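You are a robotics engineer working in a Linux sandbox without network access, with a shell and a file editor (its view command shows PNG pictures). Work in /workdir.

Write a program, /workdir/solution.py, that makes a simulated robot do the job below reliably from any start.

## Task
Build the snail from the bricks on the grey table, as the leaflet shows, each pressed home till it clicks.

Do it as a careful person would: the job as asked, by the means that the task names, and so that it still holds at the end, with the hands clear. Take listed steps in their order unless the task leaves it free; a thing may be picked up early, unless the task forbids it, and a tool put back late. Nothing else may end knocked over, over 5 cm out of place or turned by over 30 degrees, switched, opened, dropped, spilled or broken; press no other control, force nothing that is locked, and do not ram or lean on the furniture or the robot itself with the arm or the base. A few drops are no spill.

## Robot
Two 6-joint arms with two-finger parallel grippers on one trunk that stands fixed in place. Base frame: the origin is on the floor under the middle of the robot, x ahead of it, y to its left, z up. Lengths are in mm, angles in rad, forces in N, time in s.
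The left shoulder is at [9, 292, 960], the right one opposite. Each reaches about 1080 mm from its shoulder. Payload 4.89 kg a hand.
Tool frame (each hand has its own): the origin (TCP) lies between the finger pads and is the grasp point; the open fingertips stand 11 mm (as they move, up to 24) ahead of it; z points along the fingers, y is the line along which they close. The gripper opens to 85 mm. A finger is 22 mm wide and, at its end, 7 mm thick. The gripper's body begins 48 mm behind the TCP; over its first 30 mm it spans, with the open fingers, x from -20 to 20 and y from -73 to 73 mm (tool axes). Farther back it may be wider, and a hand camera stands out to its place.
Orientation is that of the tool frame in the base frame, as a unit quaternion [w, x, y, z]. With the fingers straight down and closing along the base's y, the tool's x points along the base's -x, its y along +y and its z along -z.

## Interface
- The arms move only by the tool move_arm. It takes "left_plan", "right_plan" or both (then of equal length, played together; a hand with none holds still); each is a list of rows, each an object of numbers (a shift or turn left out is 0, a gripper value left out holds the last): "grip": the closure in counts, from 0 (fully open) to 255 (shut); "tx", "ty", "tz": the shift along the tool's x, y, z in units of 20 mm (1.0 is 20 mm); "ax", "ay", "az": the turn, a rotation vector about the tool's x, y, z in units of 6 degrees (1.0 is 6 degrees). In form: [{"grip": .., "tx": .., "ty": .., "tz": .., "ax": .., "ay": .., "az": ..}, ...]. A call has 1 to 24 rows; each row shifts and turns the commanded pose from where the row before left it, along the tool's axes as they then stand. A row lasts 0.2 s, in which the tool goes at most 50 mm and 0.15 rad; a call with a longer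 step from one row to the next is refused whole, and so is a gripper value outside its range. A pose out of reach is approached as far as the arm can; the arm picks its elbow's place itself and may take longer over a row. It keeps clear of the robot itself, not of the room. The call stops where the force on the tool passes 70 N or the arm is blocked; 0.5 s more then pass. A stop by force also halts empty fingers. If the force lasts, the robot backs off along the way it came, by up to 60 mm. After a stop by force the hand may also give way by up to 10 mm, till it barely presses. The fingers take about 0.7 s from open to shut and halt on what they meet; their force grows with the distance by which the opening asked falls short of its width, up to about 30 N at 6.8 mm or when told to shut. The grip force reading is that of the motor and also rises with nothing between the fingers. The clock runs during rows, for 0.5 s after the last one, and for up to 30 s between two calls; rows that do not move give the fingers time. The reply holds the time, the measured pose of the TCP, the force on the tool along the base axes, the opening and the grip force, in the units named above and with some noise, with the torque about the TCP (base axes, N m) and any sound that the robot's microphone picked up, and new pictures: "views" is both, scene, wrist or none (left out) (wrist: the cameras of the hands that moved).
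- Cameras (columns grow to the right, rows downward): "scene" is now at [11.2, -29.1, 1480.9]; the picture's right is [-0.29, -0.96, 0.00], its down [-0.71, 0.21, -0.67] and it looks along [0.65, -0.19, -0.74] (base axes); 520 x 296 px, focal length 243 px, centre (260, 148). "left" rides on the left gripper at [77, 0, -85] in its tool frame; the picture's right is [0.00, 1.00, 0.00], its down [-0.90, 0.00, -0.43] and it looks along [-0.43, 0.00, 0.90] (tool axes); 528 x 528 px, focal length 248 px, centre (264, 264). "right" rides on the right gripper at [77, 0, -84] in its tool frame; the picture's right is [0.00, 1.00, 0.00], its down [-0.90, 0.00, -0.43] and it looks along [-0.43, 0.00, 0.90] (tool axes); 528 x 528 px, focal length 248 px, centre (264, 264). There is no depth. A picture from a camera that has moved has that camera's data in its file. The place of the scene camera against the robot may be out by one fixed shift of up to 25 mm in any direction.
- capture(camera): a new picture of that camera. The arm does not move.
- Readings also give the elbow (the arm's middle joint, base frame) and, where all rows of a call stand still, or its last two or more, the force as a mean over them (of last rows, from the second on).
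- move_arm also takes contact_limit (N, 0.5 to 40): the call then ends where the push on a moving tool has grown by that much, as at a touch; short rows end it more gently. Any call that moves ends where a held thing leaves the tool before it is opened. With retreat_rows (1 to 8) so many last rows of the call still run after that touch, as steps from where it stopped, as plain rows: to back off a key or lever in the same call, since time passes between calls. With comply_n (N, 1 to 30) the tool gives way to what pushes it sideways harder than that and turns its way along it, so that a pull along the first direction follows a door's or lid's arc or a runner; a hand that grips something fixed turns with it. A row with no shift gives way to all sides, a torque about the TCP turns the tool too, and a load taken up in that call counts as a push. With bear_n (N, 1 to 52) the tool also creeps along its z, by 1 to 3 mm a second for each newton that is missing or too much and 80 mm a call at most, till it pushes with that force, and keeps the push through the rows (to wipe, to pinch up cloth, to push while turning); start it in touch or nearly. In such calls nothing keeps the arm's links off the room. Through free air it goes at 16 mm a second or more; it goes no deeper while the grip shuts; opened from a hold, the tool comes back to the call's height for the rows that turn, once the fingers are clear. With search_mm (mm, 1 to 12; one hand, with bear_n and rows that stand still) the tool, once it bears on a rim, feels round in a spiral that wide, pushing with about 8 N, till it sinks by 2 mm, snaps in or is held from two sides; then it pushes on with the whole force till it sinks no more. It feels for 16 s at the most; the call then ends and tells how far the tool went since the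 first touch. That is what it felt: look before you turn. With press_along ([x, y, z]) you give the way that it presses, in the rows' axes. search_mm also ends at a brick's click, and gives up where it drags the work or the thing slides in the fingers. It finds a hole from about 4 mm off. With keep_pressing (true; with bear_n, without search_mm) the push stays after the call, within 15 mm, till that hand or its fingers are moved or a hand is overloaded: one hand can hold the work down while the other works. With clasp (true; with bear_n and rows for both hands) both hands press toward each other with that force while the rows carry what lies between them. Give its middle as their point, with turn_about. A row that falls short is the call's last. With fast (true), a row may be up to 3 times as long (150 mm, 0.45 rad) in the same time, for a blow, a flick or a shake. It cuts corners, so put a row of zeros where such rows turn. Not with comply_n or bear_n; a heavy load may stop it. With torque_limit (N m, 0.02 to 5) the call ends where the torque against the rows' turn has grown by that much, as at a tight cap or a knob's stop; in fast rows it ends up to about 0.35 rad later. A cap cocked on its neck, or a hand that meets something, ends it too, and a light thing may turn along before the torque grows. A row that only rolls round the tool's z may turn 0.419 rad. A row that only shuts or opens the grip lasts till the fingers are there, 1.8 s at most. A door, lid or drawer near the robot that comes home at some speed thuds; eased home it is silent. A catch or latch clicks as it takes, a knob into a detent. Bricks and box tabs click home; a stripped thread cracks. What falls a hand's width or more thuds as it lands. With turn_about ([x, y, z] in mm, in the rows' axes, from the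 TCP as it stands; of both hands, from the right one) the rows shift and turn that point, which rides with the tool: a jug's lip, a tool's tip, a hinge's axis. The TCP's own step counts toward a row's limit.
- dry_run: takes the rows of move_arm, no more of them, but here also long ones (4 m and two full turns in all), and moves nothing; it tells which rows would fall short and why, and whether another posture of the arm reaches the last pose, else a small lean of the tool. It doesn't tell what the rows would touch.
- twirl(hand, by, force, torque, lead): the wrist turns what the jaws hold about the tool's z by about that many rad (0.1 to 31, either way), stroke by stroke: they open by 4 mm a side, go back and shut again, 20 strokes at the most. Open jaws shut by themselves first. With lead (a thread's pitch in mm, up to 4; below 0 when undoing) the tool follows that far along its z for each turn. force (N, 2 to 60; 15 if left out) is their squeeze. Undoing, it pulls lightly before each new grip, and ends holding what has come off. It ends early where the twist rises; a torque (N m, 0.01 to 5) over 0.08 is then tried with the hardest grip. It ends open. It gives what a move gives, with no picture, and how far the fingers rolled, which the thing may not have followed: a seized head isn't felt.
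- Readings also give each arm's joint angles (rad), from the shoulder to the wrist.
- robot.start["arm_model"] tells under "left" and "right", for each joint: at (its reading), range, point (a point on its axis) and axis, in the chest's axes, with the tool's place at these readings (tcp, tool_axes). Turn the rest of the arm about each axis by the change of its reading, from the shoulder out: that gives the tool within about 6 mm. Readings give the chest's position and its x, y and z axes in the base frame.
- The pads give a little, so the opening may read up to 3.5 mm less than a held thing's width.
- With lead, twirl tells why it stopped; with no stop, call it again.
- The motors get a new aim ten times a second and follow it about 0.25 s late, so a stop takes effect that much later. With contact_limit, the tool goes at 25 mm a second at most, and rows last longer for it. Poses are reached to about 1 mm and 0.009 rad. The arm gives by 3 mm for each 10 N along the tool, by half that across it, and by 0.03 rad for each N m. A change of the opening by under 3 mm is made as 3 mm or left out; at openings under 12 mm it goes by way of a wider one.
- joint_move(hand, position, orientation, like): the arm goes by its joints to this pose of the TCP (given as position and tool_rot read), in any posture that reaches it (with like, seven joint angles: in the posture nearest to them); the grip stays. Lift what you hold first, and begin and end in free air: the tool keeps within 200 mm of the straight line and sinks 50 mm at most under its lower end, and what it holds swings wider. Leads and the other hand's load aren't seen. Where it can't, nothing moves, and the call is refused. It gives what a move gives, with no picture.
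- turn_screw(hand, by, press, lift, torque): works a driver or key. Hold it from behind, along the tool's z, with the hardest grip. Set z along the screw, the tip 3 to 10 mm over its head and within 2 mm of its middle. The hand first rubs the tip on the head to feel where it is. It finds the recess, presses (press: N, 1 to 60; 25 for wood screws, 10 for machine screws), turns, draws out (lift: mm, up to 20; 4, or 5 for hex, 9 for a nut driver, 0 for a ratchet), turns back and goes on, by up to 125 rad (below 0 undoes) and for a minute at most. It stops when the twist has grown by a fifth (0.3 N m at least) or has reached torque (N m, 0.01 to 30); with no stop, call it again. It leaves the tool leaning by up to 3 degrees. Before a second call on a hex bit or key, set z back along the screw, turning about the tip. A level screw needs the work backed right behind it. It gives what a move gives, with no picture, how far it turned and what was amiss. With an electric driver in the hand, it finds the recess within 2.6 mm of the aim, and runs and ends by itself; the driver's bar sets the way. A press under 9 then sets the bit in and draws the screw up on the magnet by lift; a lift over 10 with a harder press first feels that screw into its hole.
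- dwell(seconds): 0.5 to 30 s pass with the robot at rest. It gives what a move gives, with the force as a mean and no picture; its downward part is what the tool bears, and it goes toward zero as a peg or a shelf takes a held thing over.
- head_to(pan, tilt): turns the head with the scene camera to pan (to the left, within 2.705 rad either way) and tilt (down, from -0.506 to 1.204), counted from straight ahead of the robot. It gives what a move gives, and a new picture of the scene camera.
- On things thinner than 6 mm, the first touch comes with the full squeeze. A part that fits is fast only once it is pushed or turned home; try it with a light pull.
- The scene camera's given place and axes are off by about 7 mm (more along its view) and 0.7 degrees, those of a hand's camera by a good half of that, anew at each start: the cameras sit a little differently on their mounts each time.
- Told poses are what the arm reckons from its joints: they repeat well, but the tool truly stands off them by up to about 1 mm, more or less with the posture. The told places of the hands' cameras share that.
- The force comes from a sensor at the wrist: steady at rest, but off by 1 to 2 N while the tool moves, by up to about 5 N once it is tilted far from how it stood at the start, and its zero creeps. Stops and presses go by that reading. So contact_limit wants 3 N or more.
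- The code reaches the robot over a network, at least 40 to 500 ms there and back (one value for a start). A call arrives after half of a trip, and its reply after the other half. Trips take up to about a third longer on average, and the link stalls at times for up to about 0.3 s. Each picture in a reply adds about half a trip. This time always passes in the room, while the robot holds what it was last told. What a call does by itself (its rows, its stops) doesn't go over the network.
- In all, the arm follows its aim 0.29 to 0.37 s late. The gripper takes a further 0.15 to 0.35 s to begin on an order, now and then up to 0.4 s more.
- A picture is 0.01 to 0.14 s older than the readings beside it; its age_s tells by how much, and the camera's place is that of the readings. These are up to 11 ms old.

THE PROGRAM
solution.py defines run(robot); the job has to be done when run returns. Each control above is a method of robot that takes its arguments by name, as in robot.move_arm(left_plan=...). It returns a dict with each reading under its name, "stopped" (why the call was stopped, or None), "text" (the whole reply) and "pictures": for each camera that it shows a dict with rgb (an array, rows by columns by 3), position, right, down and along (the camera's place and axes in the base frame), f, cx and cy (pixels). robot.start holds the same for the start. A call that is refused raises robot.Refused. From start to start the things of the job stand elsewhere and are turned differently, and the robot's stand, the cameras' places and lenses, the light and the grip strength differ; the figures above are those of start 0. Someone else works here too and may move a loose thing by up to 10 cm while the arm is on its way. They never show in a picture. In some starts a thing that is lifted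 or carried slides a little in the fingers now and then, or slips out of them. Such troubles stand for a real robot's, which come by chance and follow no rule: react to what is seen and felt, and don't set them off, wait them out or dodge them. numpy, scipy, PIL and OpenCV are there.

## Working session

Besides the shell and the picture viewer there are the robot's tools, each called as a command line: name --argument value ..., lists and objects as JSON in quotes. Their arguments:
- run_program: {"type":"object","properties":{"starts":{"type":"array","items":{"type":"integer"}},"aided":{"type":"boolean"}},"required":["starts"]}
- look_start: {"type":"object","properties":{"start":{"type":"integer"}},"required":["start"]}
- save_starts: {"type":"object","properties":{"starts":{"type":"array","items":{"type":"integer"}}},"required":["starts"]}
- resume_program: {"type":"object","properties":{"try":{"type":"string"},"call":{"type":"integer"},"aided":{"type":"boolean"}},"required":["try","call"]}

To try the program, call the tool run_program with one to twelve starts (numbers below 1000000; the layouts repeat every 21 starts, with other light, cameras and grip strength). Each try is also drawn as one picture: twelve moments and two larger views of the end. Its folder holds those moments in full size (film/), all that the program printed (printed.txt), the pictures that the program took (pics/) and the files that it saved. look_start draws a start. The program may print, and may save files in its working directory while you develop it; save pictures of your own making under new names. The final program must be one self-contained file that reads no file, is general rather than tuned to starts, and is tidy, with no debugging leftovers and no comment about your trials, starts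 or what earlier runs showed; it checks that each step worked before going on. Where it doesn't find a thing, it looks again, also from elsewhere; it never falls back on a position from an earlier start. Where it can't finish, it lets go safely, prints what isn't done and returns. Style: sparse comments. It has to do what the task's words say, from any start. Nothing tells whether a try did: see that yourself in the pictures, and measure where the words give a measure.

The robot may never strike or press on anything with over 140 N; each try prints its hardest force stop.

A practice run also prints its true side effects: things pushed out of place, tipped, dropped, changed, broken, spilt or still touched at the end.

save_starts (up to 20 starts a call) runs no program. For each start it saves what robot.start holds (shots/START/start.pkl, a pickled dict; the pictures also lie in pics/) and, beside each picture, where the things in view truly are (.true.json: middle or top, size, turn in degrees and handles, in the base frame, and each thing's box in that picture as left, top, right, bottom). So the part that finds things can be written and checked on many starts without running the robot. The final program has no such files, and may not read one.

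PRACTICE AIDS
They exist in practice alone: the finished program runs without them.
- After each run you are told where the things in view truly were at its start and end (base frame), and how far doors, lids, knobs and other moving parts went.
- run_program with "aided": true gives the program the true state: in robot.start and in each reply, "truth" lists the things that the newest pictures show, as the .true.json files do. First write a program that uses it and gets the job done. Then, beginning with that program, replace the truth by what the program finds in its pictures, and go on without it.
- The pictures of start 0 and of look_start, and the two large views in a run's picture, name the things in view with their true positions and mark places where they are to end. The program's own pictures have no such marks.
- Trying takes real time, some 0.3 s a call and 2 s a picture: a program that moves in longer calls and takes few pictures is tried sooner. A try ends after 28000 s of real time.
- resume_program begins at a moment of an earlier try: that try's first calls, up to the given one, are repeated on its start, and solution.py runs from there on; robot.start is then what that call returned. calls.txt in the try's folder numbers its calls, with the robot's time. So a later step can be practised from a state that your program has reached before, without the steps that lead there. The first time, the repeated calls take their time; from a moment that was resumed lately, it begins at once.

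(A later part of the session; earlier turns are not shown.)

```bash
cd /workdir && ls && wc -l src/*.py && cat mk.sh && cat src/a_core.py src/b_vision.py
```

```text
dev
mk.sh
pics
runs
shots
solution.py
src
start0
  190 src/a_core.py
  293 src/b_vision.py
   97 src/c_arm.py
  252 src/d_table.py
  275 src/e_hand.py
  479 src/f_build.py
 1586 total
#!/bin/sh
cd /workdir
if [ "$1" = final ]; then cat src/*.py | grep -v '#DEV' > solution.py; else cat src/*.py $1 dev/wrap.py > solution.py; fi
python -c "import solution" && wc -l solution.py
"""Builds the leaflet's snail with one arm and its hand camera. Lengths in mm, angles in rad."""
import contextlib
import functools
import itertools

import cv2
import numpy as np
from scipy.optimize import least_squares
from scipy.spatial import ConvexHull
from scipy.spatial.distance import cdist
from scipy.spatial.transform import Rotation

PITCH, HIGH, STUD, THICK = 16.0, 19.2, 4.0, 6.4
RING_IN, RING_OUT = 3.0, 4.7
UP = np.array([0.0, 0.0, 1.0])

# The leaflet's bricks in order: colour, kind, middle along the plate, layer, turn, where along the brick to press.
SNAIL = [("yellow", "2x4", -16, 0, 0, 0), ("yellow", "slope", -64, 0, np.pi, -8), ("yellow", "2x3", 40, 0, 0, 0),
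         ("blue", "2x4", -16, 1, 0, 0), ("yellow", "2x2", 48, 1, 0, 0),
         ("red", "2x2", -32, 2, 0, 0), ("pink", "2x2", 0, 2, 0, 0),
         ("yellow", "2x3", 56, 2, 0, -8),
         ("blue", "slope", -32, 3, np.pi, -8), ("blue", "slope", 0, 3, 0, -8),
         ("white", "round", 48, 3, 0, 0)]
HUES = {"pink": (-50, -10), "red": (-10, 16), "yellow": (16, 62), "green": (95, 180), "blue": (198, 250)}
COLOURS = ["white", *HUES]


class Mishap(Exception):
    """A step went wrong; the work goes on from a fresh look."""


class GiveUp(Exception):
    pass


# ---------------------------------------------------------------- geometry

def norm(v):
    return np.linalg.norm(v, axis=-1)


def unit(v):
    return v / np.maximum(norm(v), 1e-9)[..., None]


def wrap(angle, period=2 * np.pi):
    return (angle + period / 2) % period - period / 2


def heading(angle):
    return np.array([np.cos(angle), np.sin(angle), 0.0])


def turn(vector):
    return cv2.Rodrigues(np.array(vector, float))[0]


def rotvec(matrix):
    return Rotation.from_matrix(matrix).as_rotvec()


def frame(origin=(0, 0, 0), axes=None):
    T = np.eye(4)
    T[:3, 3] = origin
    if axes is not None:
        T[:3, :3] = axes
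    return T


def flat(x, y, z, yaw):
    return frame((x, y, z), turn((0, 0, yaw)))


def nudge(step):
    return frame(step[:3], turn(step[3:]))


def inv(T):
    return frame(-T[:3, :3].T @ T[:3, 3], T[:3, :3].T)


def apply(T, points):
    return np.asarray(points) @ T[:3, :3].T + T[:3, 3]


def yaw_of(T):
    return np.arctan2(T[1, 0], T[0, 0])


def box(xs, ys, zs):
    return np.array(list(itertools.product(xs, ys, zs)), float)


def planes_of(corners):
    return np.unique(ConvexHull(corners).equations.round(6), axis=0)


def outside(planes, points):
    """How far points lie outside a convex body, at least."""
    return (points @ planes[:, :-1].T + planes[:, -1]).max(-1)


class Shape:
    """A convex body with studs on top; the origin is the middle of its underside."""

    def __init__(self, corners, studs, symmetry):
        self.corners, self.studs, self.symmetry = corners, studs, symmetry
        self.size = np.ptp(corners, axis=0)
        hull = ConvexHull(corners)
        self.planes = planes_of(corners)
        self.outline = np.vstack([corners, (studs[:, None] + box((-3.5, 3.5), (-3.5, 3.5), [0])).reshape(-1, 3)])
        self.outline = self.outline[ConvexHull(self.outline).vertices]
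        self.middle = UP * studs[0, 2] / 2
        self.bounds = planes_of(np.vstack([corners, corners + UP * STUD * (corners[:, 2:] == self.size[2])]))
        normals, samples = hull.equations[:, :3], []
        for i, k in itertools.product(range(len(normals)), range(3)):
            j = hull.neighbors[i, k]
            if j > i and normals[i] @ normals[j] < 0.999:
                a, b = corners[np.delete(hull.simplices[i], k)]
                count = int(np.clip(norm(b - a) / 3, 1, 24))
                for s in (np.arange(count) + 0.5) / count:
                    samples.append([a + (b - a) * (0.04 + 0.92 * s), unit(b - a), normals[i], normals[j]])
        self.edge, self.tangent, self.face_a, self.face_b = np.array(samples).transpose(1, 0, 2)
        self.sharp = (self.face_a * self.face_b).sum(1) < 0.9

    def hides(self, eye, points):
        """Which points lie behind the body or a stud, all given in the shape's own frame."""
        rays = points - eye
        out = self.planes[:, :3] @ eye + self.planes[:, 3] + 0.3
        rate = rays @ self.planes[:, :3].T
        t = -out / np.where(abs(rate) < 1e-9, 1e-9, rate)
        hidden = np.where(rate < 0, t, 0).max(1) < np.where(rate >= 0, t, 1).min(1).clip(max=1)
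        for level in self.studs[0, 2] - np.array([0.3, STUD / 2]):
            t = (level - eye[2]) / np.where(abs(rays[:, 2]) < 1e-9, 1e-9, rays[:, 2])
            crossing = eye[:2] + t[:, None] * rays[:, :2]
            near = norm(crossing[:, None] - self.studs[:, :2]).min(1) < RING_OUT + 0.5
            hidden |= near & (t > 0) & (t < 1)
        return hidden


def make_shapes():
    def grid(nx, ny, height):
        return box((np.arange(nx) - (nx - 1) / 2) * PITCH, (np.arange(ny) - (ny - 1) / 2) * PITCH, [height + STUD])

    def block(nx, ny, height):
        x, y = nx * PITCH / 2 - 0.4, ny * PITCH / 2 - 0.4
        return Shape(box((-x, x), (-y, y), (0, height)), grid(nx, ny, height), np.pi / (2 if nx == ny else 1))

    r = PITCH - 0.4
    profile = [(-r, 0), (r, 0), (r, THICK), (0, HIGH), (-r, HIGH)]
    slope = np.array([(x, y, z) for x, z in profile for y in (-r, r)])
    drum = np.array([heading(a) * (r + 0.2) + UP * z for a in np.arange(24) * np.pi / 12 for z in (0, HIGH)])
    return {"2x2": block(2, 2, HIGH), "2x3": block(3, 2, HIGH), "2x4": block(4, 2, HIGH),
            "slope": Shape(slope, grid(2, 2, HIGH)[:2], 2 * np.pi),
            "round": Shape(drum, grid(2, 2, HIGH), np.pi / 2), "plate": block(10, 6, THICK)}


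SHAPES = make_shapes()


def fingertip(gap):
    """How far the fingertips stand ahead of the TCP."""
    return float(np.interp(gap, (0, 18, 33, 48, 65, 85), (24.0, 24.2, 23.3, 21.3, 17.5, 11.0)))


def finger_parts(gap):
    """Convex parts of the gripper in the tool frame."""
    g, tip = gap / 2, fingertip(gap)
    parts = [box((-37, 37), (-32, 32), (-100, -68)), box((-20, 20), (-20, 20), (-70, -48))]
    for s in (-1, 1):
        knuckle = box((-14, 14), (s * (g + 5), s * (g + 27)), (tip - 52, tip - 35))
        parts.append(box((-11, 11), (s * g, s * (g + 7.5)), (tip - 38, tip)))
        parts.append(np.vstack([box((-8, 8), [s * (g + 8)], [tip - 8]),
                                box((-8, 8), (s * g, s * (g + 15)), [tip - 38])]))
        parts.append(np.vstack([box((-20, 20), (s * (g + 1), s * (g + 14)), (tip - 50, tip - 38)),
                                box((-20, 20), (s * 6, s * 20), [-70])]))
        parts.append(np.vstack([knuckle, box((-14, 14), (s * 50, s * (62 + gap / 8)), [tip - 92])]))
    return parts


@functools.cache
def hand_points(gap):
    """Points all over the gripper and its camera."""
    parts = finger_parts(gap) + [box((30, 92), (-15, 15), (-110, -72)), box((-57, -30), (-25, 25), (-135, -68))]
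    parts.append(np.array([heading(a) * 42 + UP * z for a in np.arange(8) * np.pi / 4 for z in (-70, -240)]))
    points = [np.linspace(a, b, int(norm(b - a) / 14) + 2) for part in parts
              for a, b in itertools.combinations(part, 2)]
    points = np.vstack(points)
    cell = np.where(points[:, 2:] > -20, 3, 12)
    return points[np.unique(np.c_[points // cell, cell], axis=0, return_index=True)[1]]
# ---------------------------------------------------------------- pictures

def told_camera(picture):
    u, _, vt = np.linalg.svd(np.array([picture[k] for k in ("right", "down", "along")], float).T)
    return frame(picture["position"], u @ vt)


class View:
    """A picture with its camera's pose and a mask of what the gripper leaves free."""

    def __init__(self, picture, mount=np.eye(4), tool=None, gap=85.0):
        self.rgb = np.asarray(picture["rgb"], np.float32)
        self.f, self.centre = float(picture["f"]), np.array([picture["cx"], picture["cy"]]) - 0.5
        self.told, self.tool = told_camera(picture), tool
        self.remount(mount)
        self.bright = np.log(cv2.GaussianBlur(self.rgb.max(2), (0, 0), 0.6) + 12)
        red, green, blue = cv2.split(cv2.GaussianBlur(self.rgb, (0, 0), 0.6))
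        self.tones = cv2.merge([red - green, green - blue, (red + green + blue) / 4])
        self.free = np.ones(self.rgb.shape[:2], np.uint8)
        if tool is not None:
            for part in finger_parts(gap):
                self.paint(self.free, apply(tool, part), 0)
            self.free = cv2.erode(self.free, np.ones((5, 5), np.uint8))
        grey = np.median(self.rgb[self.free > 0], axis=0) + 1
        hue, self.saturation, value = cv2.split(cv2.cvtColor(cv2.merge([red, green, blue]) / grey, cv2.COLOR_RGB2HSV))
        hue = (hue + 60) % 360 - 60
        self.colour = np.zeros_like(self.free)
        for name, (low, high) in HUES.items():
            vivid = self.saturation * np.minimum(value * 2, 1) > (0.15 if name == "pink" else 0.22)
            self.colour[vivid & (hue > low) & (hue <= high)] = COLOURS.index(name)

    def remount(self, mount):
        self.pose = self.told @ mount
        self.eye = self.pose[:3, 3]

    def project(self, points):
        local = (points - self.eye) @ self.pose[:3, :3]
        return self.centre + self.f * local[..., :2] / np.maximum(local[..., 2:], 1.0)

    def rays(self, pixels):
        xy = (np.asarray(pixels, float) - self.centre) / self.f
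        return xy @ self.pose[:3, :2].T + self.pose[:3, 2]

    def on_level(self, pixels, z):
        rays = self.rays(pixels)
        return self.eye + rays * (z - self.eye[2]) / np.minimum(rays[..., 2:], -1e-3)

    def paint(self, image, points, value, corner=(0, 0)):
        outline = (np.clip(self.project(points) - corner, -1e4, 1e4) * 16).astype(np.int32)
        cv2.fillConvexPoly(image, cv2.convexHull(outline), value, shift=4)

    def pixels_of(self, colour):
        """White counts where a small grey patch is brighter than what lies round it."""
        mask = (self.colour == COLOURS.index(colour)) & (self.free > 0)
        if colour == "white":
            smooth = cv2.medianBlur(self.bright, 3)
            ground = cv2.morphologyEx(cv2.morphologyEx(smooth, cv2.MORPH_CLOSE, np.ones((3, 3))), cv2.MORPH_OPEN,
                                      np.ones((61, 61)))
            mask &= (smooth - ground > 0.12) & (smooth > cv2.medianBlur(np.uint8(smooth * 45), 91) / 45 + 0.1)
        return np.uint8(mask)

    def shows(self, points, blockers=()):
        seen = sample(self.free, self.project(points), cv2.INTER_NEAREST) > 0
        seen &= (points - self.eye) @ self.pose[:3, 2] > 20
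        for shape, T in blockers:
            back = inv(T)
            seen &= ~shape.hides(apply(back, self.eye), apply(back, points))
        return seen


def sample(image, pixels, how=cv2.INTER_LINEAR):
    grid = np.ascontiguousarray(np.clip(pixels, -9, 9e3), np.float32)
    values = cv2.remap(image, grid.reshape(-1, grid.shape[-2], 2), None, how)
    return values.reshape(grid.shape[:-1] + image.shape[2:])


def summit(before, top, after):
    """Where the parabola through three values peaks, counted from the middle one."""
    return (after - before) / np.maximum(2 * (2 * top - before - after), 1e-6)


class StudMap:
    """How much each place of a plane looks like the bright rim of a hollow stud."""

    def __init__(self, view, plane, half, step=0.25):
        self.step, self.first = step, -np.array(half, float) - 7
        xs, ys = (np.arange(a, -a, step) for a in self.first)
        points = np.stack(np.broadcast_arrays(xs[None], ys[:, None], 0.0), -1)
        pixels = np.clip(view.project(apply(plane, points)), -9, 9e3).astype(np.float32)
        self.image = cv2.remap(view.bright, pixels, None, cv2.INTER_CUBIC, borderMode=cv2.BORDER_REPLICATE)
        reach = np.arange(-round(7 / step), round(7 / step) + 1) * step
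        radius = np.hypot(reach[None], reach[:, None])
        bands = [np.exp(-((radius - r) / 0.6) ** 2) for r in (3.85, 2.1, 5.6)]
        kernel = sum(w * band / band.sum() for w, band in zip((1, -0.6, -0.4), bands))
        self.score = cv2.filter2D(self.image, -1, kernel.astype(np.float32))

    def roundness(self, xy):
        """Contrast between rim and hole that holds for three quarters of the way round."""
        ring = np.array([heading(a)[:2] for a in np.arange(16) * np.pi / 8])
        rim, hole = (sample(self.image, (xy[:, None] + ring * r - self.first) / self.step) for r in (3.85, 2.1))
        return np.quantile(rim - hole, 0.25, axis=1)

    def studs(self):
        rows, columns = np.nonzero((self.score > 0.04) & (self.score == cv2.dilate(self.score, np.ones((13, 13)))))
        xy = self.first + np.c_[columns, rows] * self.step
        return xy[self.roundness(xy) > 0.015] if len(xy) else xy

    def peaks(self, xy, reach):
        """The best place near each point, and whether it is a clear stud."""
        n = int(reach / self.step) + 1
        cells = np.round((xy - self.first) / self.step).astype(int)
        found, clear = xy.copy(), np.zeros(len(xy), bool)
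        for k, (i, j) in enumerate(cells):
            patch = self.score[j - n:j + n + 1, i - n:i + n + 1]
            b, a = np.unravel_index(patch.argmax(), patch.shape)
            if 0 < min(a, b) and max(a, b) < 2 * n and patch[b, a] > 0.04:
                fine = summit(*patch[b, a - 1:a + 2]), summit(*patch[b - 1:b + 2, a])
                found[k] = self.first + (np.array([i + a - n, j + b - n]) + fine) * self.step
                clear[k] = True
        return found, clear & (self.roundness(found) > 0.015)


def find_studs(view, shape, T, blockers, reach):
    """Model point and pixel of each stud that is found, and the number that should be in view."""
    rims = shape.studs[:, None] + box((-4, 4), (-4, 4), [0])
    studs = shape.studs[view.shows(apply(T, rims.reshape(-1, 3)), blockers).reshape(-1, 4).all(1)]
    if not len(studs) or unit(view.eye - T[:3, 3]) @ T[:3, 2] < 0.35:
        return np.zeros((0, 3)), np.zeros((0, 2)), 0
    plane = T @ frame(UP * studs[0, 2])
    xy, clear = StudMap(view, plane, shape.size[:2] / 2).peaks(studs[:, :2], reach)
    return apply(T, studs[clear]), view.project(apply(plane, np.c_[xy, np.zeros(len(xy))]))[clear], len(studs)


def find_edges(view, shape, T, blockers, reach):
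    """Model points on visible edges, their normals in the picture, the edge pixels found, and their strength."""
    eye = apply(inv(T), view.eye)
    sight = unit(eye - shape.edge)
    a, b = (shape.face_a * sight).sum(1), (shape.face_b * sight).sum(1)
    use = np.where(shape.sharp, (np.maximum(a, b) > 0.03) & (abs(np.minimum(a, b)) > 0.08), a * b < 0)
    use[use] = view.shows(apply(T, shape.edge[use]), [(shape, T), *blockers]) if use.any() else []
    points = shape.edge[use]
    if not len(points):
        return points, np.zeros((0, 2)), np.zeros((0, 2)), np.zeros(0, bool)
    pixels = view.project(apply(T, points))
    along = unit(view.project(apply(T, points + shape.tangent[use])) - pixels)
    normals = along[:, ::-1] * (1, -1)
    steps = np.arange(-reach - 0.5, reach + 0.51, 0.25)
    line = pixels[:, None] + steps[:, None] * normals[:, None]
    profile = sum(sample(view.tones, line + s * along[:, None], cv2.INTER_CUBIC) for s in (-1, 0, 1)) / 3
    change = norm(profile[:, 4:] - profile[:, :-4])
    peak = (change[:, 1:-1] >= change[:, 2:]) & (change[:, 1:-1] > change[:, :-2])
    best = (change[:, 1:-1] * peak * np.exp(-(steps[3:-3] / reach) ** 2)).argmax(1)
    rows = np.arange(len(points))
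    low, mid, high = (change[rows, best + k] for k in range(3))
    offset = steps[3:-3][best] + 0.25 * summit(low, mid, high)
    return points, normals, pixels + offset[:, None] * normals, peak[rows, best] & (mid > 3.0)


class Evidence:
    """The studs and edges that one view shows near a shape's pose."""

    def __init__(self, view, shape, T, blockers, parts, reach):
        self.view, self.reach = view, reach * view.f / norm(view.eye - T[:3, 3])
        placed = [(part, T @ pose) for part, pose in parts]
        studs, centres, due = zip(*(find_studs(view, *body, [*blockers, *placed[k:]], reach + 0.3)
                                    for k, body in enumerate([(shape, T), *placed])))
        self.studs, self.centres, self.due = apply(inv(T), np.vstack(studs)), np.vstack(centres), sum(due)
        self.points, self.normals, self.pixels, self.strong = find_edges(view, shape, T, [*blockers, *placed],
                                                                         max(1.5, self.reach))

    def misses(self, T):
        return (self.view.project(apply(T, self.studs)) - self.centres,
                ((self.view.project(apply(T, self.points)) - self.pixels) * self.normals).sum(1))

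    def residuals(self, T):
        of_studs, of_edges = self.misses(T)
        return np.r_[of_studs.ravel() / 0.2, of_edges[self.strong] / (3.0 if len(self.studs) > 1 else 0.7)]

    def hits(self, T):
        of_studs, of_edges = self.misses(T)
        return norm(of_studs) < max(0.8, 0.65 * self.reach), self.strong & (abs(of_edges) < 0.8 * max(1, self.reach))


class Fit:
    """A pose fitted to the studs and edges in the views; sigma holds it near its start along and about the axes.

    The studs of parts, whose poses are given in the shape's frame, count as well."""

    def __init__(self, views, shape, T, sigma, blockers=(), reaches=(3.0, 1.5, 1.0), axes=None, parts=()):
        start, step, prior = T if axes is None else axes, np.zeros(6), 1 / np.square(sigma)
        rest = inv(start) @ T
        for reach in reaches:
            found = [Evidence(view, shape, T, blockers, parts, reach) for view in views]
            for tolerance in (reach * 3, reach * 1.5, reach * 1.5):
                poses = [start @ nudge(step + d) @ rest for d in np.eye(7, 6, -1) * 1e-4]
                r, *others = (np.concatenate([e.residuals(pose) for e in found]) for pose in poses)
                J, w = (np.array(others) - r) * 1e4, 1 / (1 + (r / tolerance) ** 2)
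                step = step - np.linalg.solve((J * w) @ J.T + np.diag(prior), (J * w) @ r + prior * step)
            T = start @ nudge(step) @ rest
        good, on_edge = (np.concatenate(hits) for hits in zip(*(e.hits(T) for e in found)))
        self.T, self.due = T, sum(e.due for e in found)
        self.studs, self.pixels = np.vstack([e.studs for e in found])[good], np.vstack([e.centres for e in found])[good]
        self.stud_share, self.edge_share = good.sum() / max(self.due, 1), on_edge.sum() / max(len(on_edge), 1)
        self.sound = self.stud_share > 0.7 or (self.stud_share > 0.45 and self.stud_share + self.edge_share > 1.2)
        e = found[0]; self.dbg, self.ids, self.edge_count = (e.points, e.normals, e.pixels, e.strong, *e.misses(T)[::-1]), self.studs, len(e.points)  #DEV


def overlap(view, shape, T, colour, mask):
    """Shares of the silhouette that are in view and that have the colour, and the colour's share just outside."""
    points = apply(T, shape.outline)
    depth = (points - view.eye) @ view.pose[:3, 2]
    pixels = view.project(points)
    if depth.min() < 30 or np.ptp(pixels, axis=0).max() > 600:
        return 0.0, 0.0, 0.0
    band = int(3 * view.f / depth.mean()) + 2
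    low, high = pixels.min(0).astype(int) - band - 2, pixels.max(0).astype(int) + band + 2
    grid = np.stack(np.meshgrid(np.arange(low[0], high[0]), np.arange(low[1], high[1])), -1)
    free, match = sample(mask, grid, cv2.INTER_NEAREST) > 0, sample(view.colour, grid, cv2.INTER_NEAREST) == colour
    body = np.zeros(free.shape, np.uint8)
    view.paint(body, points, 1, low)
    distance = cv2.distanceTransform(1 - body, cv2.DIST_L2, 3)
    inner, rim = cv2.erode(body, np.ones((3, 3))) > 0, (distance > 1.5) & (distance <= band)
    fill, spill = ((match & free & part).sum() / max((free & part).sum(), 1) for part in (inner, rim))
    return min(free[inner].mean(), free[rim].mean()), fill, spill * (colour > 0)


def match_views(a, b, r=4):
    """Pixel pairs of the same corners in two views that differ by a step sideways."""
    corners = cv2.goodFeaturesToTrack(a.rgb.mean(2), 900, 0.002, 4, mask=a.free)
    limits, pairs = np.array(a.free.shape[::-1]), []
    for x, y in corners.reshape(-1, 2).astype(int):
        ends = b.project(a.eye + np.outer((180, 1000), unit(a.rays((x, y)))))
        low, high = (np.clip(p, 0, limits).astype(int) for p in (ends.min(0) - r - 2, ends.max(0) + r + 4))
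        if min(x, y, *(limits - 1 - (x, y))) < r or (high - low).min() < 2 * r + 3:
            continue
        score = cv2.matchTemplate(b.rgb[low[1]:high[1], low[0]:high[0]], a.rgb[y - r:y + r + 1, x - r:x + r + 1],
                                  cv2.TM_CCOEFF_NORMED)
        row, k = np.unravel_index(score.argmax(), score.shape)
        rival = np.where(abs(np.arange(score.shape[1]) - k) > 3, score, 0).max()
        if 0 < k < score.shape[1] - 1 and score[row, k] > max(0.8, rival + 0.08):
            pairs.append([(x, y), low + r + (k + summit(*score[row, k - 1:k + 2]), row)])
    return np.reshape(pairs, (-1, 2, 2)).transpose(1, 0, 2)


def triangulate(a, b, pixels_a, pixels_b):
    u, v = unit(a.rays(pixels_a)), unit(b.rays(pixels_b))
    normal = np.cross(u, v)
    distance = (np.cross(b.eye - a.eye, v) * normal).sum(1) / np.maximum((normal ** 2).sum(1), 1e-9)
    return a.eye + u * distance[:, None], (distance > 120) & (distance < 900)


class Leaflet:
    """The leaning A3 sheet, fitted to points on it, and the wall behind its stand."""

    WIDTH, HEIGHT, DEPTH = 420, 297, 126

    def __init__(self, points, level):
        weights = np.ones(len(points))
        for _ in range(5):
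            middle = np.average(points, axis=0, weights=weights)
            normal = np.linalg.svd((points - middle) * weights[:, None], full_matrices=False)[2][2]
            weights = 1 / (1 + ((points - middle) @ normal / 3) ** 2)
        normal = normal * np.sign(normal[2])
        along = unit(np.cross(UP, normal))
        rise = np.cross(normal, along)
        left, right = np.quantile((points[points[:, 2] > level + 25] - middle) @ along, (0.01, 0.99))
        origin = middle + along * (left + right) / 2 - rise * (middle[2] - level) / rise[2]
        self.face = frame(origin, np.c_[along, rise, normal])
        self.foot = flat(*origin, np.arctan2(along[1], along[0]))
        self.printed, half = (right - left) / 2, max(self.WIDTH - (right - left) / 2, self.WIDTH / 2)
        sheet = apply(self.face, box((-half, half), (0, self.HEIGHT), [0]))
        self.planes = planes_of(np.vstack([sheet, apply(self.foot, box((-half, half), [self.DEPTH], (0, self.HEIGHT)))]))
        self.wall = np.r_[-self.foot[:3, 1], self.foot[:3, 1] @ origin + self.DEPTH][None]

    @staticmethod
    def pick(points):
        """Which points lie on the best plane that leans back a little."""
        best, random = np.zeros(len(points), bool), np.random.default_rng(0)
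        for _ in range(1500 if len(points) > 3 else 0):
            a, b, c = points[random.choice(len(points), 3, replace=False)]
            normal = unit(np.cross(b - a, c - a))
            if 0.1 < abs(normal[2]) < 0.5:
                near = (abs((points - a) @ normal) < 5) & (norm(points - a) < 480)
                best = near if near.sum() > best.sum() else best
        return best

    def mask(self, view):
        rows, columns = view.free.shape
        rays = view.rays(np.stack(np.meshgrid(np.arange(columns), np.arange(rows)), -1)) @ self.face[:3, :3]
        eye = apply(inv(self.face), view.eye)
        t = -eye[2] / np.where(abs(rays[..., 2]) < 1e-9, 1e-9, rays[..., 2])
        x, y = eye[0] + t * rays[..., 0], eye[1] + t * rays[..., 1]
        view.free[(t > 0) & (abs(x) < self.printed + 25) & (y > 5) & (y < self.HEIGHT)] = 0
```

```bash
cd /workdir && cat src/c_arm.py src/d_table.py
```

```text
# ---------------------------------------------------------------- the arm

FINGERS_DOWN = np.diag([-1.0, 1.0, -1.0])


def tool_pose(position, yaw, pitch=0.0, roll=0.0):
    """Fingers down with the camera looking toward yaw; pitch swings the fingertips that way."""
    return frame(position, turn((0, 0, yaw)) @ turn((0, -pitch, 0)) @ turn((roll, 0, 0)) @ FINGERS_DOWN)


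def raised(T, height):
    return frame(UP * height) @ T


class Arm:
    """One arm: its kinematics, and moves to poses in the base frame."""

    def __init__(self, robot, hand):
        self.robot, self.hand, self.clicked = robot, hand, False
        self.read(robot.start)
        self.aim = self.pose
        model = robot.start["arm_model"][hand]
        point, axis = np.array(model["point"]), unit(np.array(model["axis"]))
        self.base = point[0] + robot.start["chest position"]
        self.upper, self.fore = (norm(np.cross(point[j] - point[i], axis[1])) for i, j in ((1, 3), (3, 4)))
        self.offset, self.elbow_offset, self.fore_offset = ((point[i] - point[0]) @ axis[1] for i in (5, 3, 4))
        self.link = abs((point[6] - point[5]) @ axis[5])
        self.length = abs((model["tcp"] - point[5]) @ axis[6])
        self.spin_range = min(np.abs(model["range"][6]))

    def read(self, reply):
        self.reply = reply
        w, x, y, z = reply[self.hand + "_tool_rot"]
        self.pose = frame(reply[self.hand + "_position"], Rotation.from_quat([x, y, z, w]).as_matrix())
        self.gap = reply[self.hand + "_finger_gap"]
        self.clicked |= "click" in str(reply.get("heard"))

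    def posture(self, T):
        """Wrist, forearm and elbow points, the reach to spare (none near the wrist's limit), the last joint's angle."""
        centre = T[:3, 3] - T[:3, 2] * self.length
        out = centre - self.base
        angle = np.arctan2(out[1], out[0]) - np.arcsin(np.clip(self.offset / norm(out[:2]), -1, 1))
        ahead, left = heading(angle), heading(angle + np.pi / 2)
        link = unit(np.cross(T[:3, 2], left))
        joint = centre - link * self.link
        r, z = (joint - self.base) @ ahead, joint[2] - self.base[2]
        span = np.hypot(r, z)
        bend = np.arccos(np.clip((span ** 2 + self.upper ** 2 - self.fore ** 2) / (2 * span * self.upper), -1, 1))
        lift = np.arctan2(z, r) + bend
        elbow = self.base + self.upper * (ahead * np.cos(lift) + UP * np.sin(lift)) + left * self.fore_offset
        spin = np.arctan2(link @ T[:3, 1], -link @ T[:3, 0])
        chain = np.array([centre, joint, joint + left * (self.fore_offset - self.offset), elbow])
        bent = abs(T[:3, 2] @ left) < 0.8 and T[2, 2] < -0.5
        return chain, min(self.upper + self.fore - span, span - 230) * bent, spin

    def between(self, A, B, step=45.0, angle=0.14):
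        """Poses along the straight line from A to B, turning the way that the last joint allows."""
        spin = self.posture(A)[2], self.posture(B)[2]
        swing = unit(np.cross(A[:3, 2], B[:3, 2])) * np.arccos(np.clip(A[:3, 2] @ B[:3, 2], -1, 1))
        roll = rotvec((turn(swing) @ A[:3, :3]).T @ B[:3, :3])[2]
        roll = spin[1] - spin[0] + wrap(roll - spin[1] + spin[0])
        count = int(max(norm(B[:3, 3] - A[:3, 3]) / step, np.hypot(norm(swing), roll) / angle)) + 1
        return [frame(A[:3, 3] + (B[:3, 3] - A[:3, 3]) * s, turn(swing * s) @ A[:3, :3] @ turn(UP * roll * s))
                for s in np.arange(1, count + 1) / count]

    def call(self, rows, **options):
        self.read(self.robot.move_arm(**{self.hand + "_plan": rows}, **options))
        return self.reply["stopped"]

    def follow(self, poses, gap=None, look=False, **options):
        """Plays the poses as rows; returns why it was stopped, if it was."""
        rows, before = [], self.aim
        for T in poses:
            step = inv(before) @ T
            values = np.r_[step[:3, 3] / 20, np.degrees(rotvec(step[:3, :3])) / 6]
            rows.append(dict(zip(("tx", "ty", "tz", "ax", "ay", "az"), map(float, values))))
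            before = T
        if gap is not None:
            rows[0]["grip"] = int(np.clip(round((85 - gap) * 3), 0, 255))
        if look:
            rows.append({"tx": 0.0})
        stopped = None
        while rows and not stopped:
            views = {"views": "wrist"} if look and len(rows) <= 24 else {}
            stopped = self.call(rows[:24], **views, **options)
            rows = rows[24:]
        drift = inv(before) @ self.pose
        self.aim = before @ nudge(np.r_[drift[:3, 3], rotvec(drift[:3, :3])] * (1 if stopped else 0.6 * look))
        return stopped

    def go(self, T, step=45.0, **options):
        return self.follow(self.between(self.aim, T, step), **options)

    def grip(self, gap, look=False):
        return self.follow([self.aim], gap=gap, look=look)




# ---------------------------------------------------------------- what is where

class Brick:
    def __init__(self, colour, kind, pose):
        self.colour, self.kind, self.shape, self.pose = colour, kind, SHAPES[kind], pose
        self.seen = None

    @property
    def middle(self):
        return apply(self.pose, self.shape.middle)

    @property
    def upright(self):
        return self.pose[2, 2] > 0.995


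class Table:
    """The things on the table, kept up to date from the pictures."""

    def __init__(self):
        self.level = self.leaflet = self.plate = None
        self.built, self.loose, self.ground = [], [], []
        self.plate_seen, self.spill, self.lost_at = False, 0.12, None

    def structure(self):
        return [(part.shape, self.plate @ part.pose) for part in self.built]

    def missing(self):
        wanted = [step[:2] for step in SNAIL[len(self.built):]]
        for brick in self.loose:
            if (brick.colour, brick.kind) in wanted:
                wanted.remove((brick.colour, brick.kind))
        return wanted

    def footprint(self, view):
        """A level frame in the middle of what the view shows well."""
        ahead = view.pose[:3, 2] / max(-view.pose[2, 2], 0.5) * (view.eye[2] - self.level)
        return frame([*(view.eye + ahead * 0.6)[:2], self.level])

    def guess_plate(self, view):
        """The pose whose outline takes in the most green and the least grey."""
        plane, cells = self.footprint(view), np.arange(-360, 361, 3.0)
        points = apply(plane, box(cells, cells, [THICK + 1])).reshape(len(cells), len(cells), 3)
        worth = np.choose(view.colour, [-1.0 if c == "white" else float(c == "green") for c in COLOURS]) * view.free
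        worth = sample(worth.astype(np.float32), view.project(points)) * 9
        worth[(points - view.eye) @ view.pose[:3, 2] < 30] = 0
        half = SHAPES["plate"].size[:2] / 2

        def within(T, places):
            return np.clip((half - abs(apply(inv(T), places)[..., :2])).min(-1) / 3 + 0.5, 0, 1)

        known = -np.inf if self.plate is None else (worth * within(self.plate, points)).sum()
        best, pose = max(known + 700, 2500), self.plate
        if worth.clip(min=0).sum() > best:
            patch = box(cells[88:-88], cells[88:-88], [0]).reshape(65, 65, 3)
            for yaw in np.arange(0, np.pi, 0.06):
                score = cv2.filter2D(worth, -1, within(flat(0, 0, 0, yaw), patch), borderType=cv2.BORDER_CONSTANT)
                if score.max() > best:
                    best, place = score.max(), points[np.unravel_index(score.argmax(), score.shape)]
                    before = 0 if self.plate is None else yaw_of(self.plate)
                    pose = flat(*place[:2], self.level, before + wrap(yaw - before, np.pi))
        return pose

    def fit_plate(self, view, blockers=(), height=0.4):
        T = self.guess_plate(view)
        if T is None:
            return None
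        reaches = (3, 1.5, 1) if T is self.plate and height < 1 else (6, 4, 2, 1)
        fit = Fit([view], SHAPES["plate"], frame([*T[:2, 3], self.level], T[:3, :3]), (5, 5, height, 1e-5, 1e-5, 0.1),
                  blockers, reaches, parts=[(part.shape, part.pose) for part in self.built])
        enough = 14 if T is not self.plate else 2 if fit.edge_share > 0.6 else 6
        return fit if fit.sound and len(fit.studs) >= enough else None

    def judge(self, view, mask, brick):
        """Fits the brick to the view; returns how much of it is in view and how well it agrees."""
        colour = COLOURS.index(brick.colour)
        seen, fill, _ = overlap(view, brick.shape, brick.pose, colour, mask)
        if seen < 0.5 or fill < 0.4:
            return brick.pose, seen, 0.0
        start = flat(*brick.pose[:3, 3], 0)
        fit = Fit([view], brick.shape, brick.pose, (5, 5, 1e-3, 1e-5, 1e-5, 0.15), axes=start)
        seen, fill, spill = overlap(view, brick.shape, fit.T, colour, mask)
        studs = fit.stud_share if fit.due and brick.upright else fit.edge_share
        return fit.T, seen, (2 * studs + fit.edge_share + fill) / 4 - spill / 2

    def stud_guesses(self, view, mask, wanted):
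        """Upright bricks that pairs of studs hint at."""
        plane = self.footprint(view) @ frame(UP * (HIGH + STUD))
        xy = StudMap(view, plane, (240, 240), 0.5).studs()
        studs = apply(plane, np.c_[xy, np.zeros(len(xy))])
        if len(studs) < 2:
            return
        studs = studs[(sample(mask, view.project(studs), cv2.INTER_NEAREST) > 0) & view.shows(studs)]
        for i, j in np.argwhere(abs(cdist(studs, studs) - PITCH) < 1.3):
            across = studs[j] - studs[i]
            between = studs[i] + across * [[0.25], [0.5], [0.75]]
            colours = sample(view.colour, view.project(between), cv2.INTER_NEAREST)
            pair = flat(*between[1, :2], self.level, np.arctan2(-across[0], across[1]))
            for colour, kind in wanted:
                if COLOURS.index(colour) == colours.max():
                    T = pair @ frame([-SHAPES[kind].studs[0, 0], 0, 0])
                    if (cdist(apply(T, SHAPES[kind].studs), studs).min(1) < 2.5).mean() > 0.7:
                        yield Brick(colour, kind, T)

    def accept(self, view, mask, guesses):
        """Takes the best of the guesses in, as far as they stand the test and keep out of each other."""
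        ranked = []
        for brick in guesses:
            seen, fill, spill = overlap(view, brick.shape, brick.pose, COLOURS.index(brick.colour), mask)
            apart = self.plate is None or outside(SHAPES["plate"].planes,
                                                  apply(inv(self.plate) @ brick.pose, brick.shape.edge)).min() > -2.5
            if seen > 0.85 and fill > 0.6 and spill < self.spill and self.sharp(view, brick.middle) and apart:
                ranked.append((fill - spill, brick))
        taken = []
        for _, brick in sorted(ranked, key=lambda entry: -entry[0]):
            if all(norm(brick.middle - other.middle) > 28 for other in taken):
                brick.pose, _, agreement = self.judge(view, mask, brick)
                if agreement > 0.8:
                    brick.seen = view
                    taken.append(brick)
                    self.add(brick)

    def add(self, brick):
        self.loose = [other for other in self.loose if norm(other.middle - brick.middle) > 22]
        twins = [other for other in self.loose if (other.colour, other.kind) == (brick.colour, brick.kind)]
        if twins and (brick.colour, brick.kind) not in self.missing():
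            self.loose.remove(min(twins, key=lambda other: norm(other.middle - brick.middle)))
        self.loose.append(brick)
        self.ground.append(brick.middle[:2])

    @staticmethod
    def sharp(view, point):
        sight = view.eye - point
        return norm(sight) < 340 and unit(sight)[2] > 0.45

    def update(self, view, held=()):
        """Brings the plate and the loose bricks up to date; held lists shapes that are in neither."""
        fit = self.fit_plate(view, [*held, *((brick.shape, brick.pose) for brick in self.loose)])
        self.plate_seen = fit is not None
        if fit:
            self.plate = flat(*fit.T[:3, 3], yaw_of(fit.T))
            self.ground.extend(apply(self.plate, box((-60, 60), (-30, 30), [0]))[:, :2])
        mask = view.free.copy()
        for shape, T in [*held, *self.structure()]:
            view.paint(mask, apply(T, shape.outline), 0)
        rest = mask.copy()
        for brick in list(self.loose):
            if self.sharp(view, brick.middle):
                pose, seen, agreement = self.judge(view, mask, brick)
                brick.seen = view if agreement > 0.75 else None
                if brick.seen:
                    brick.pose = pose
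                    view.paint(rest, apply(pose, brick.shape.outline), 0)
                elif seen > 0.85:
                    self.loose.remove(brick)
        wanted = sorted({step[:2] for step in SNAIL[len(self.built):]})
        self.accept(view, mask, self.stud_guesses(view, rest, wanted))

    def strays(self, view, colour):
        """Patches of the colour on the table that no known brick accounts for: their places and outlines."""
        known = np.zeros_like(view.free)
        for brick, T in [(b, b.pose) for b in self.loose] + [(part, self.plate @ part.pose) for part in self.built]:
            if colour in (brick.colour, "white") and (T[:3, 3] - view.eye) @ view.pose[:3, 2] > 60:
                view.paint(known, apply(T, brick.shape.outline), 1)
        mask = cv2.morphologyEx(view.pixels_of(colour) * (1 - cv2.dilate(known, np.ones((3, 3)))), cv2.MORPH_OPEN,
                                np.ones((2, 2)))
        count, labels = cv2.connectedComponents(cv2.dilate(mask, np.ones((5, 5))))
        found = []
        for k in np.nonzero(np.bincount((labels * mask).ravel(), minlength=count)[1:] > 40)[0] + 1:
            outline = cv2.convexHull(cv2.findNonZero(np.uint8(labels * mask == k)))[:, 0]
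            (x, y), sides, _ = cv2.minAreaRect(outline)
            place = view.on_level((x, y), self.level + 12)
            narrow, wide = np.sort(sides) * ((place - view.eye) @ view.pose[:3, 2]) / view.f
            behind = apply(inv(self.leaflet.foot), place)[1]
            if narrow > 12 and 20 < wide < 130 and -330 < behind < Leaflet.DEPTH and self.sharp(view, place):
                found.append((place, outline))
        return found

    def guess_poses(self, views, colour, shape, place):
        """Poses in any attitude, those whose outlines best match the stray patches in the views first."""
        patches = []
        for view in views:
            near = [(norm(view.project(p) - view.project(place)), outline) for p, outline in self.strays(view, colour)]
            if near and min(near, key=lambda entry: entry[0])[0] < 70:
                patches.append((view, min(near, key=lambda entry: entry[0])[1]))
        if len(patches) < 2:
            return []
        ring = np.array([heading(a)[:2] for a in np.arange(16) * np.pi / 8])
        tilts = [turn(heading(a) * tilt) for tilt in np.arange(7) * np.pi / 6
                 for a in np.linspace(0, 2 * np.pi, max(round(14 * np.sin(tilt)), 1), endpoint=False)]
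        axes = np.array([tilt @ turn(UP * a) for tilt in tilts for a in np.arange(0, shape.symmetry - 0.1, np.pi / 8)])
        points = place + (shape.outline - shape.middle) @ axes.transpose(0, 2, 1)
        shifts = np.zeros((len(axes), 3))
        for _ in range(3):
            misses = np.hstack([(outline @ ring.T).max(0) - (view.project(points + shifts[:, None]) @ ring.T).max(1)
                                for view, outline in patches])
            at = place + shifts.mean(0)
            rates = np.vstack([ring @ (view.project(at + np.eye(3)) - view.project(at)).T for view, _ in patches])
            shifts += misses @ np.linalg.pinv(rates).T
        order = np.argsort(np.log1p((misses / 2) ** 2).sum(1))
        return [frame(place + shifts[k] - axes[k] @ shape.middle, axes[k]) for k in order]

    def identify(self, views, colour, place):
        """The missing brick of the colour that lies near the place in whatever attitude, if there is one."""
        blockers, best, brick = [*self.structure(), *((b.shape, b.pose) for b in self.loose)], 0.75, None
        for kind in {kind for c, kind in self.missing() if c == colour}:
            shape = SHAPES[kind]
            poses = self.guess_poses(views, colour, shape, place)
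            resting = [T for T in poses[14:] if colour == "white" and abs(wrap(T[2, 2], 1)) < 0.05]
            for T in poses[:14] + resting:
                gap = apply(T, shape.outline)[:, 2].min() - self.level
                on_plate = outside(SHAPES["plate"].planes, apply(inv(self.plate), [*T[:2, 3], self.level + 3])) < 25
                T = raised(T, -gap) if gap < 0 or (gap < 14 and not on_plate) else T
                fit = Fit(views, shape, T, (6, 6, 4, 0.3, 0.3, 0.3), blockers, (7, 5, 3, 2, 1.7),
                          frame(apply(T, shape.middle)))
                sunk = self.level - apply(fit.T, shape.outline)[:, 2].min()
                agreement = fit.edge_share + (len(fit.studs) - fit.due / 2) / (2 * fit.due + 6) - max(sunk - 2, 0) / 10
                if agreement > best:
                    best, brick = agreement, Brick(colour, kind, fit.T)

        def studs_seen(T):
            found = [find_studs(view, brick.shape, T, blockers, 2) for view in views]
            return sum(len(studs) - 0.6 * due for studs, _, due in found)

        if brick and brick.kind != "slope":
            ends = np.eye(4), frame(UP * HIGH, turn((np.pi, 0, 0)))
            spins = np.arange(6 if brick.kind == "round" else 1) * np.pi / 12
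            brick.pose = max((brick.pose @ end @ flat(0, 0, 0, a) for end in ends for a in spins), key=studs_seen)
        print("   identify", colour, round(best, 2), brick and (brick.kind, brick.middle, brick.pose[2, 2].round(2)))  #DEV
        return brick

    def clearance(self, points, radius=0.0, skip=()):
        """How far balls round the points keep from the table top and from everything on and behind it."""
        points = points.reshape(-1, 3)
        least = min(points[:, 2].min() - self.level, outside(self.leaflet.planes, points).min() - 4,
                    outside(self.leaflet.wall, points).min() - 8)
        low = points[points[:, 2] < self.level + 120 + radius]
        things = [(brick.shape, brick.pose) for brick in self.loose if brick not in skip]
        if self.plate is not None:
            things += [(part.shape, self.plate @ part.pose) for part in self.built if part not in skip]
            things.append((SHAPES["plate"], self.plate))
        for shape, T in things:
            near = low[norm(low[:, :2] - T[:2, 3]) < shape.size[0] + 40 + radius]
            if len(near):
                least = min(least, outside(shape.bounds, apply(inv(T), near)).min())
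        return least - radius

    def inland(self, points):
        """How far places lie within the part of the table where things were seen to stand."""
        return -outside(ConvexHull(np.array(self.ground)).equations, points[:, :2])
```

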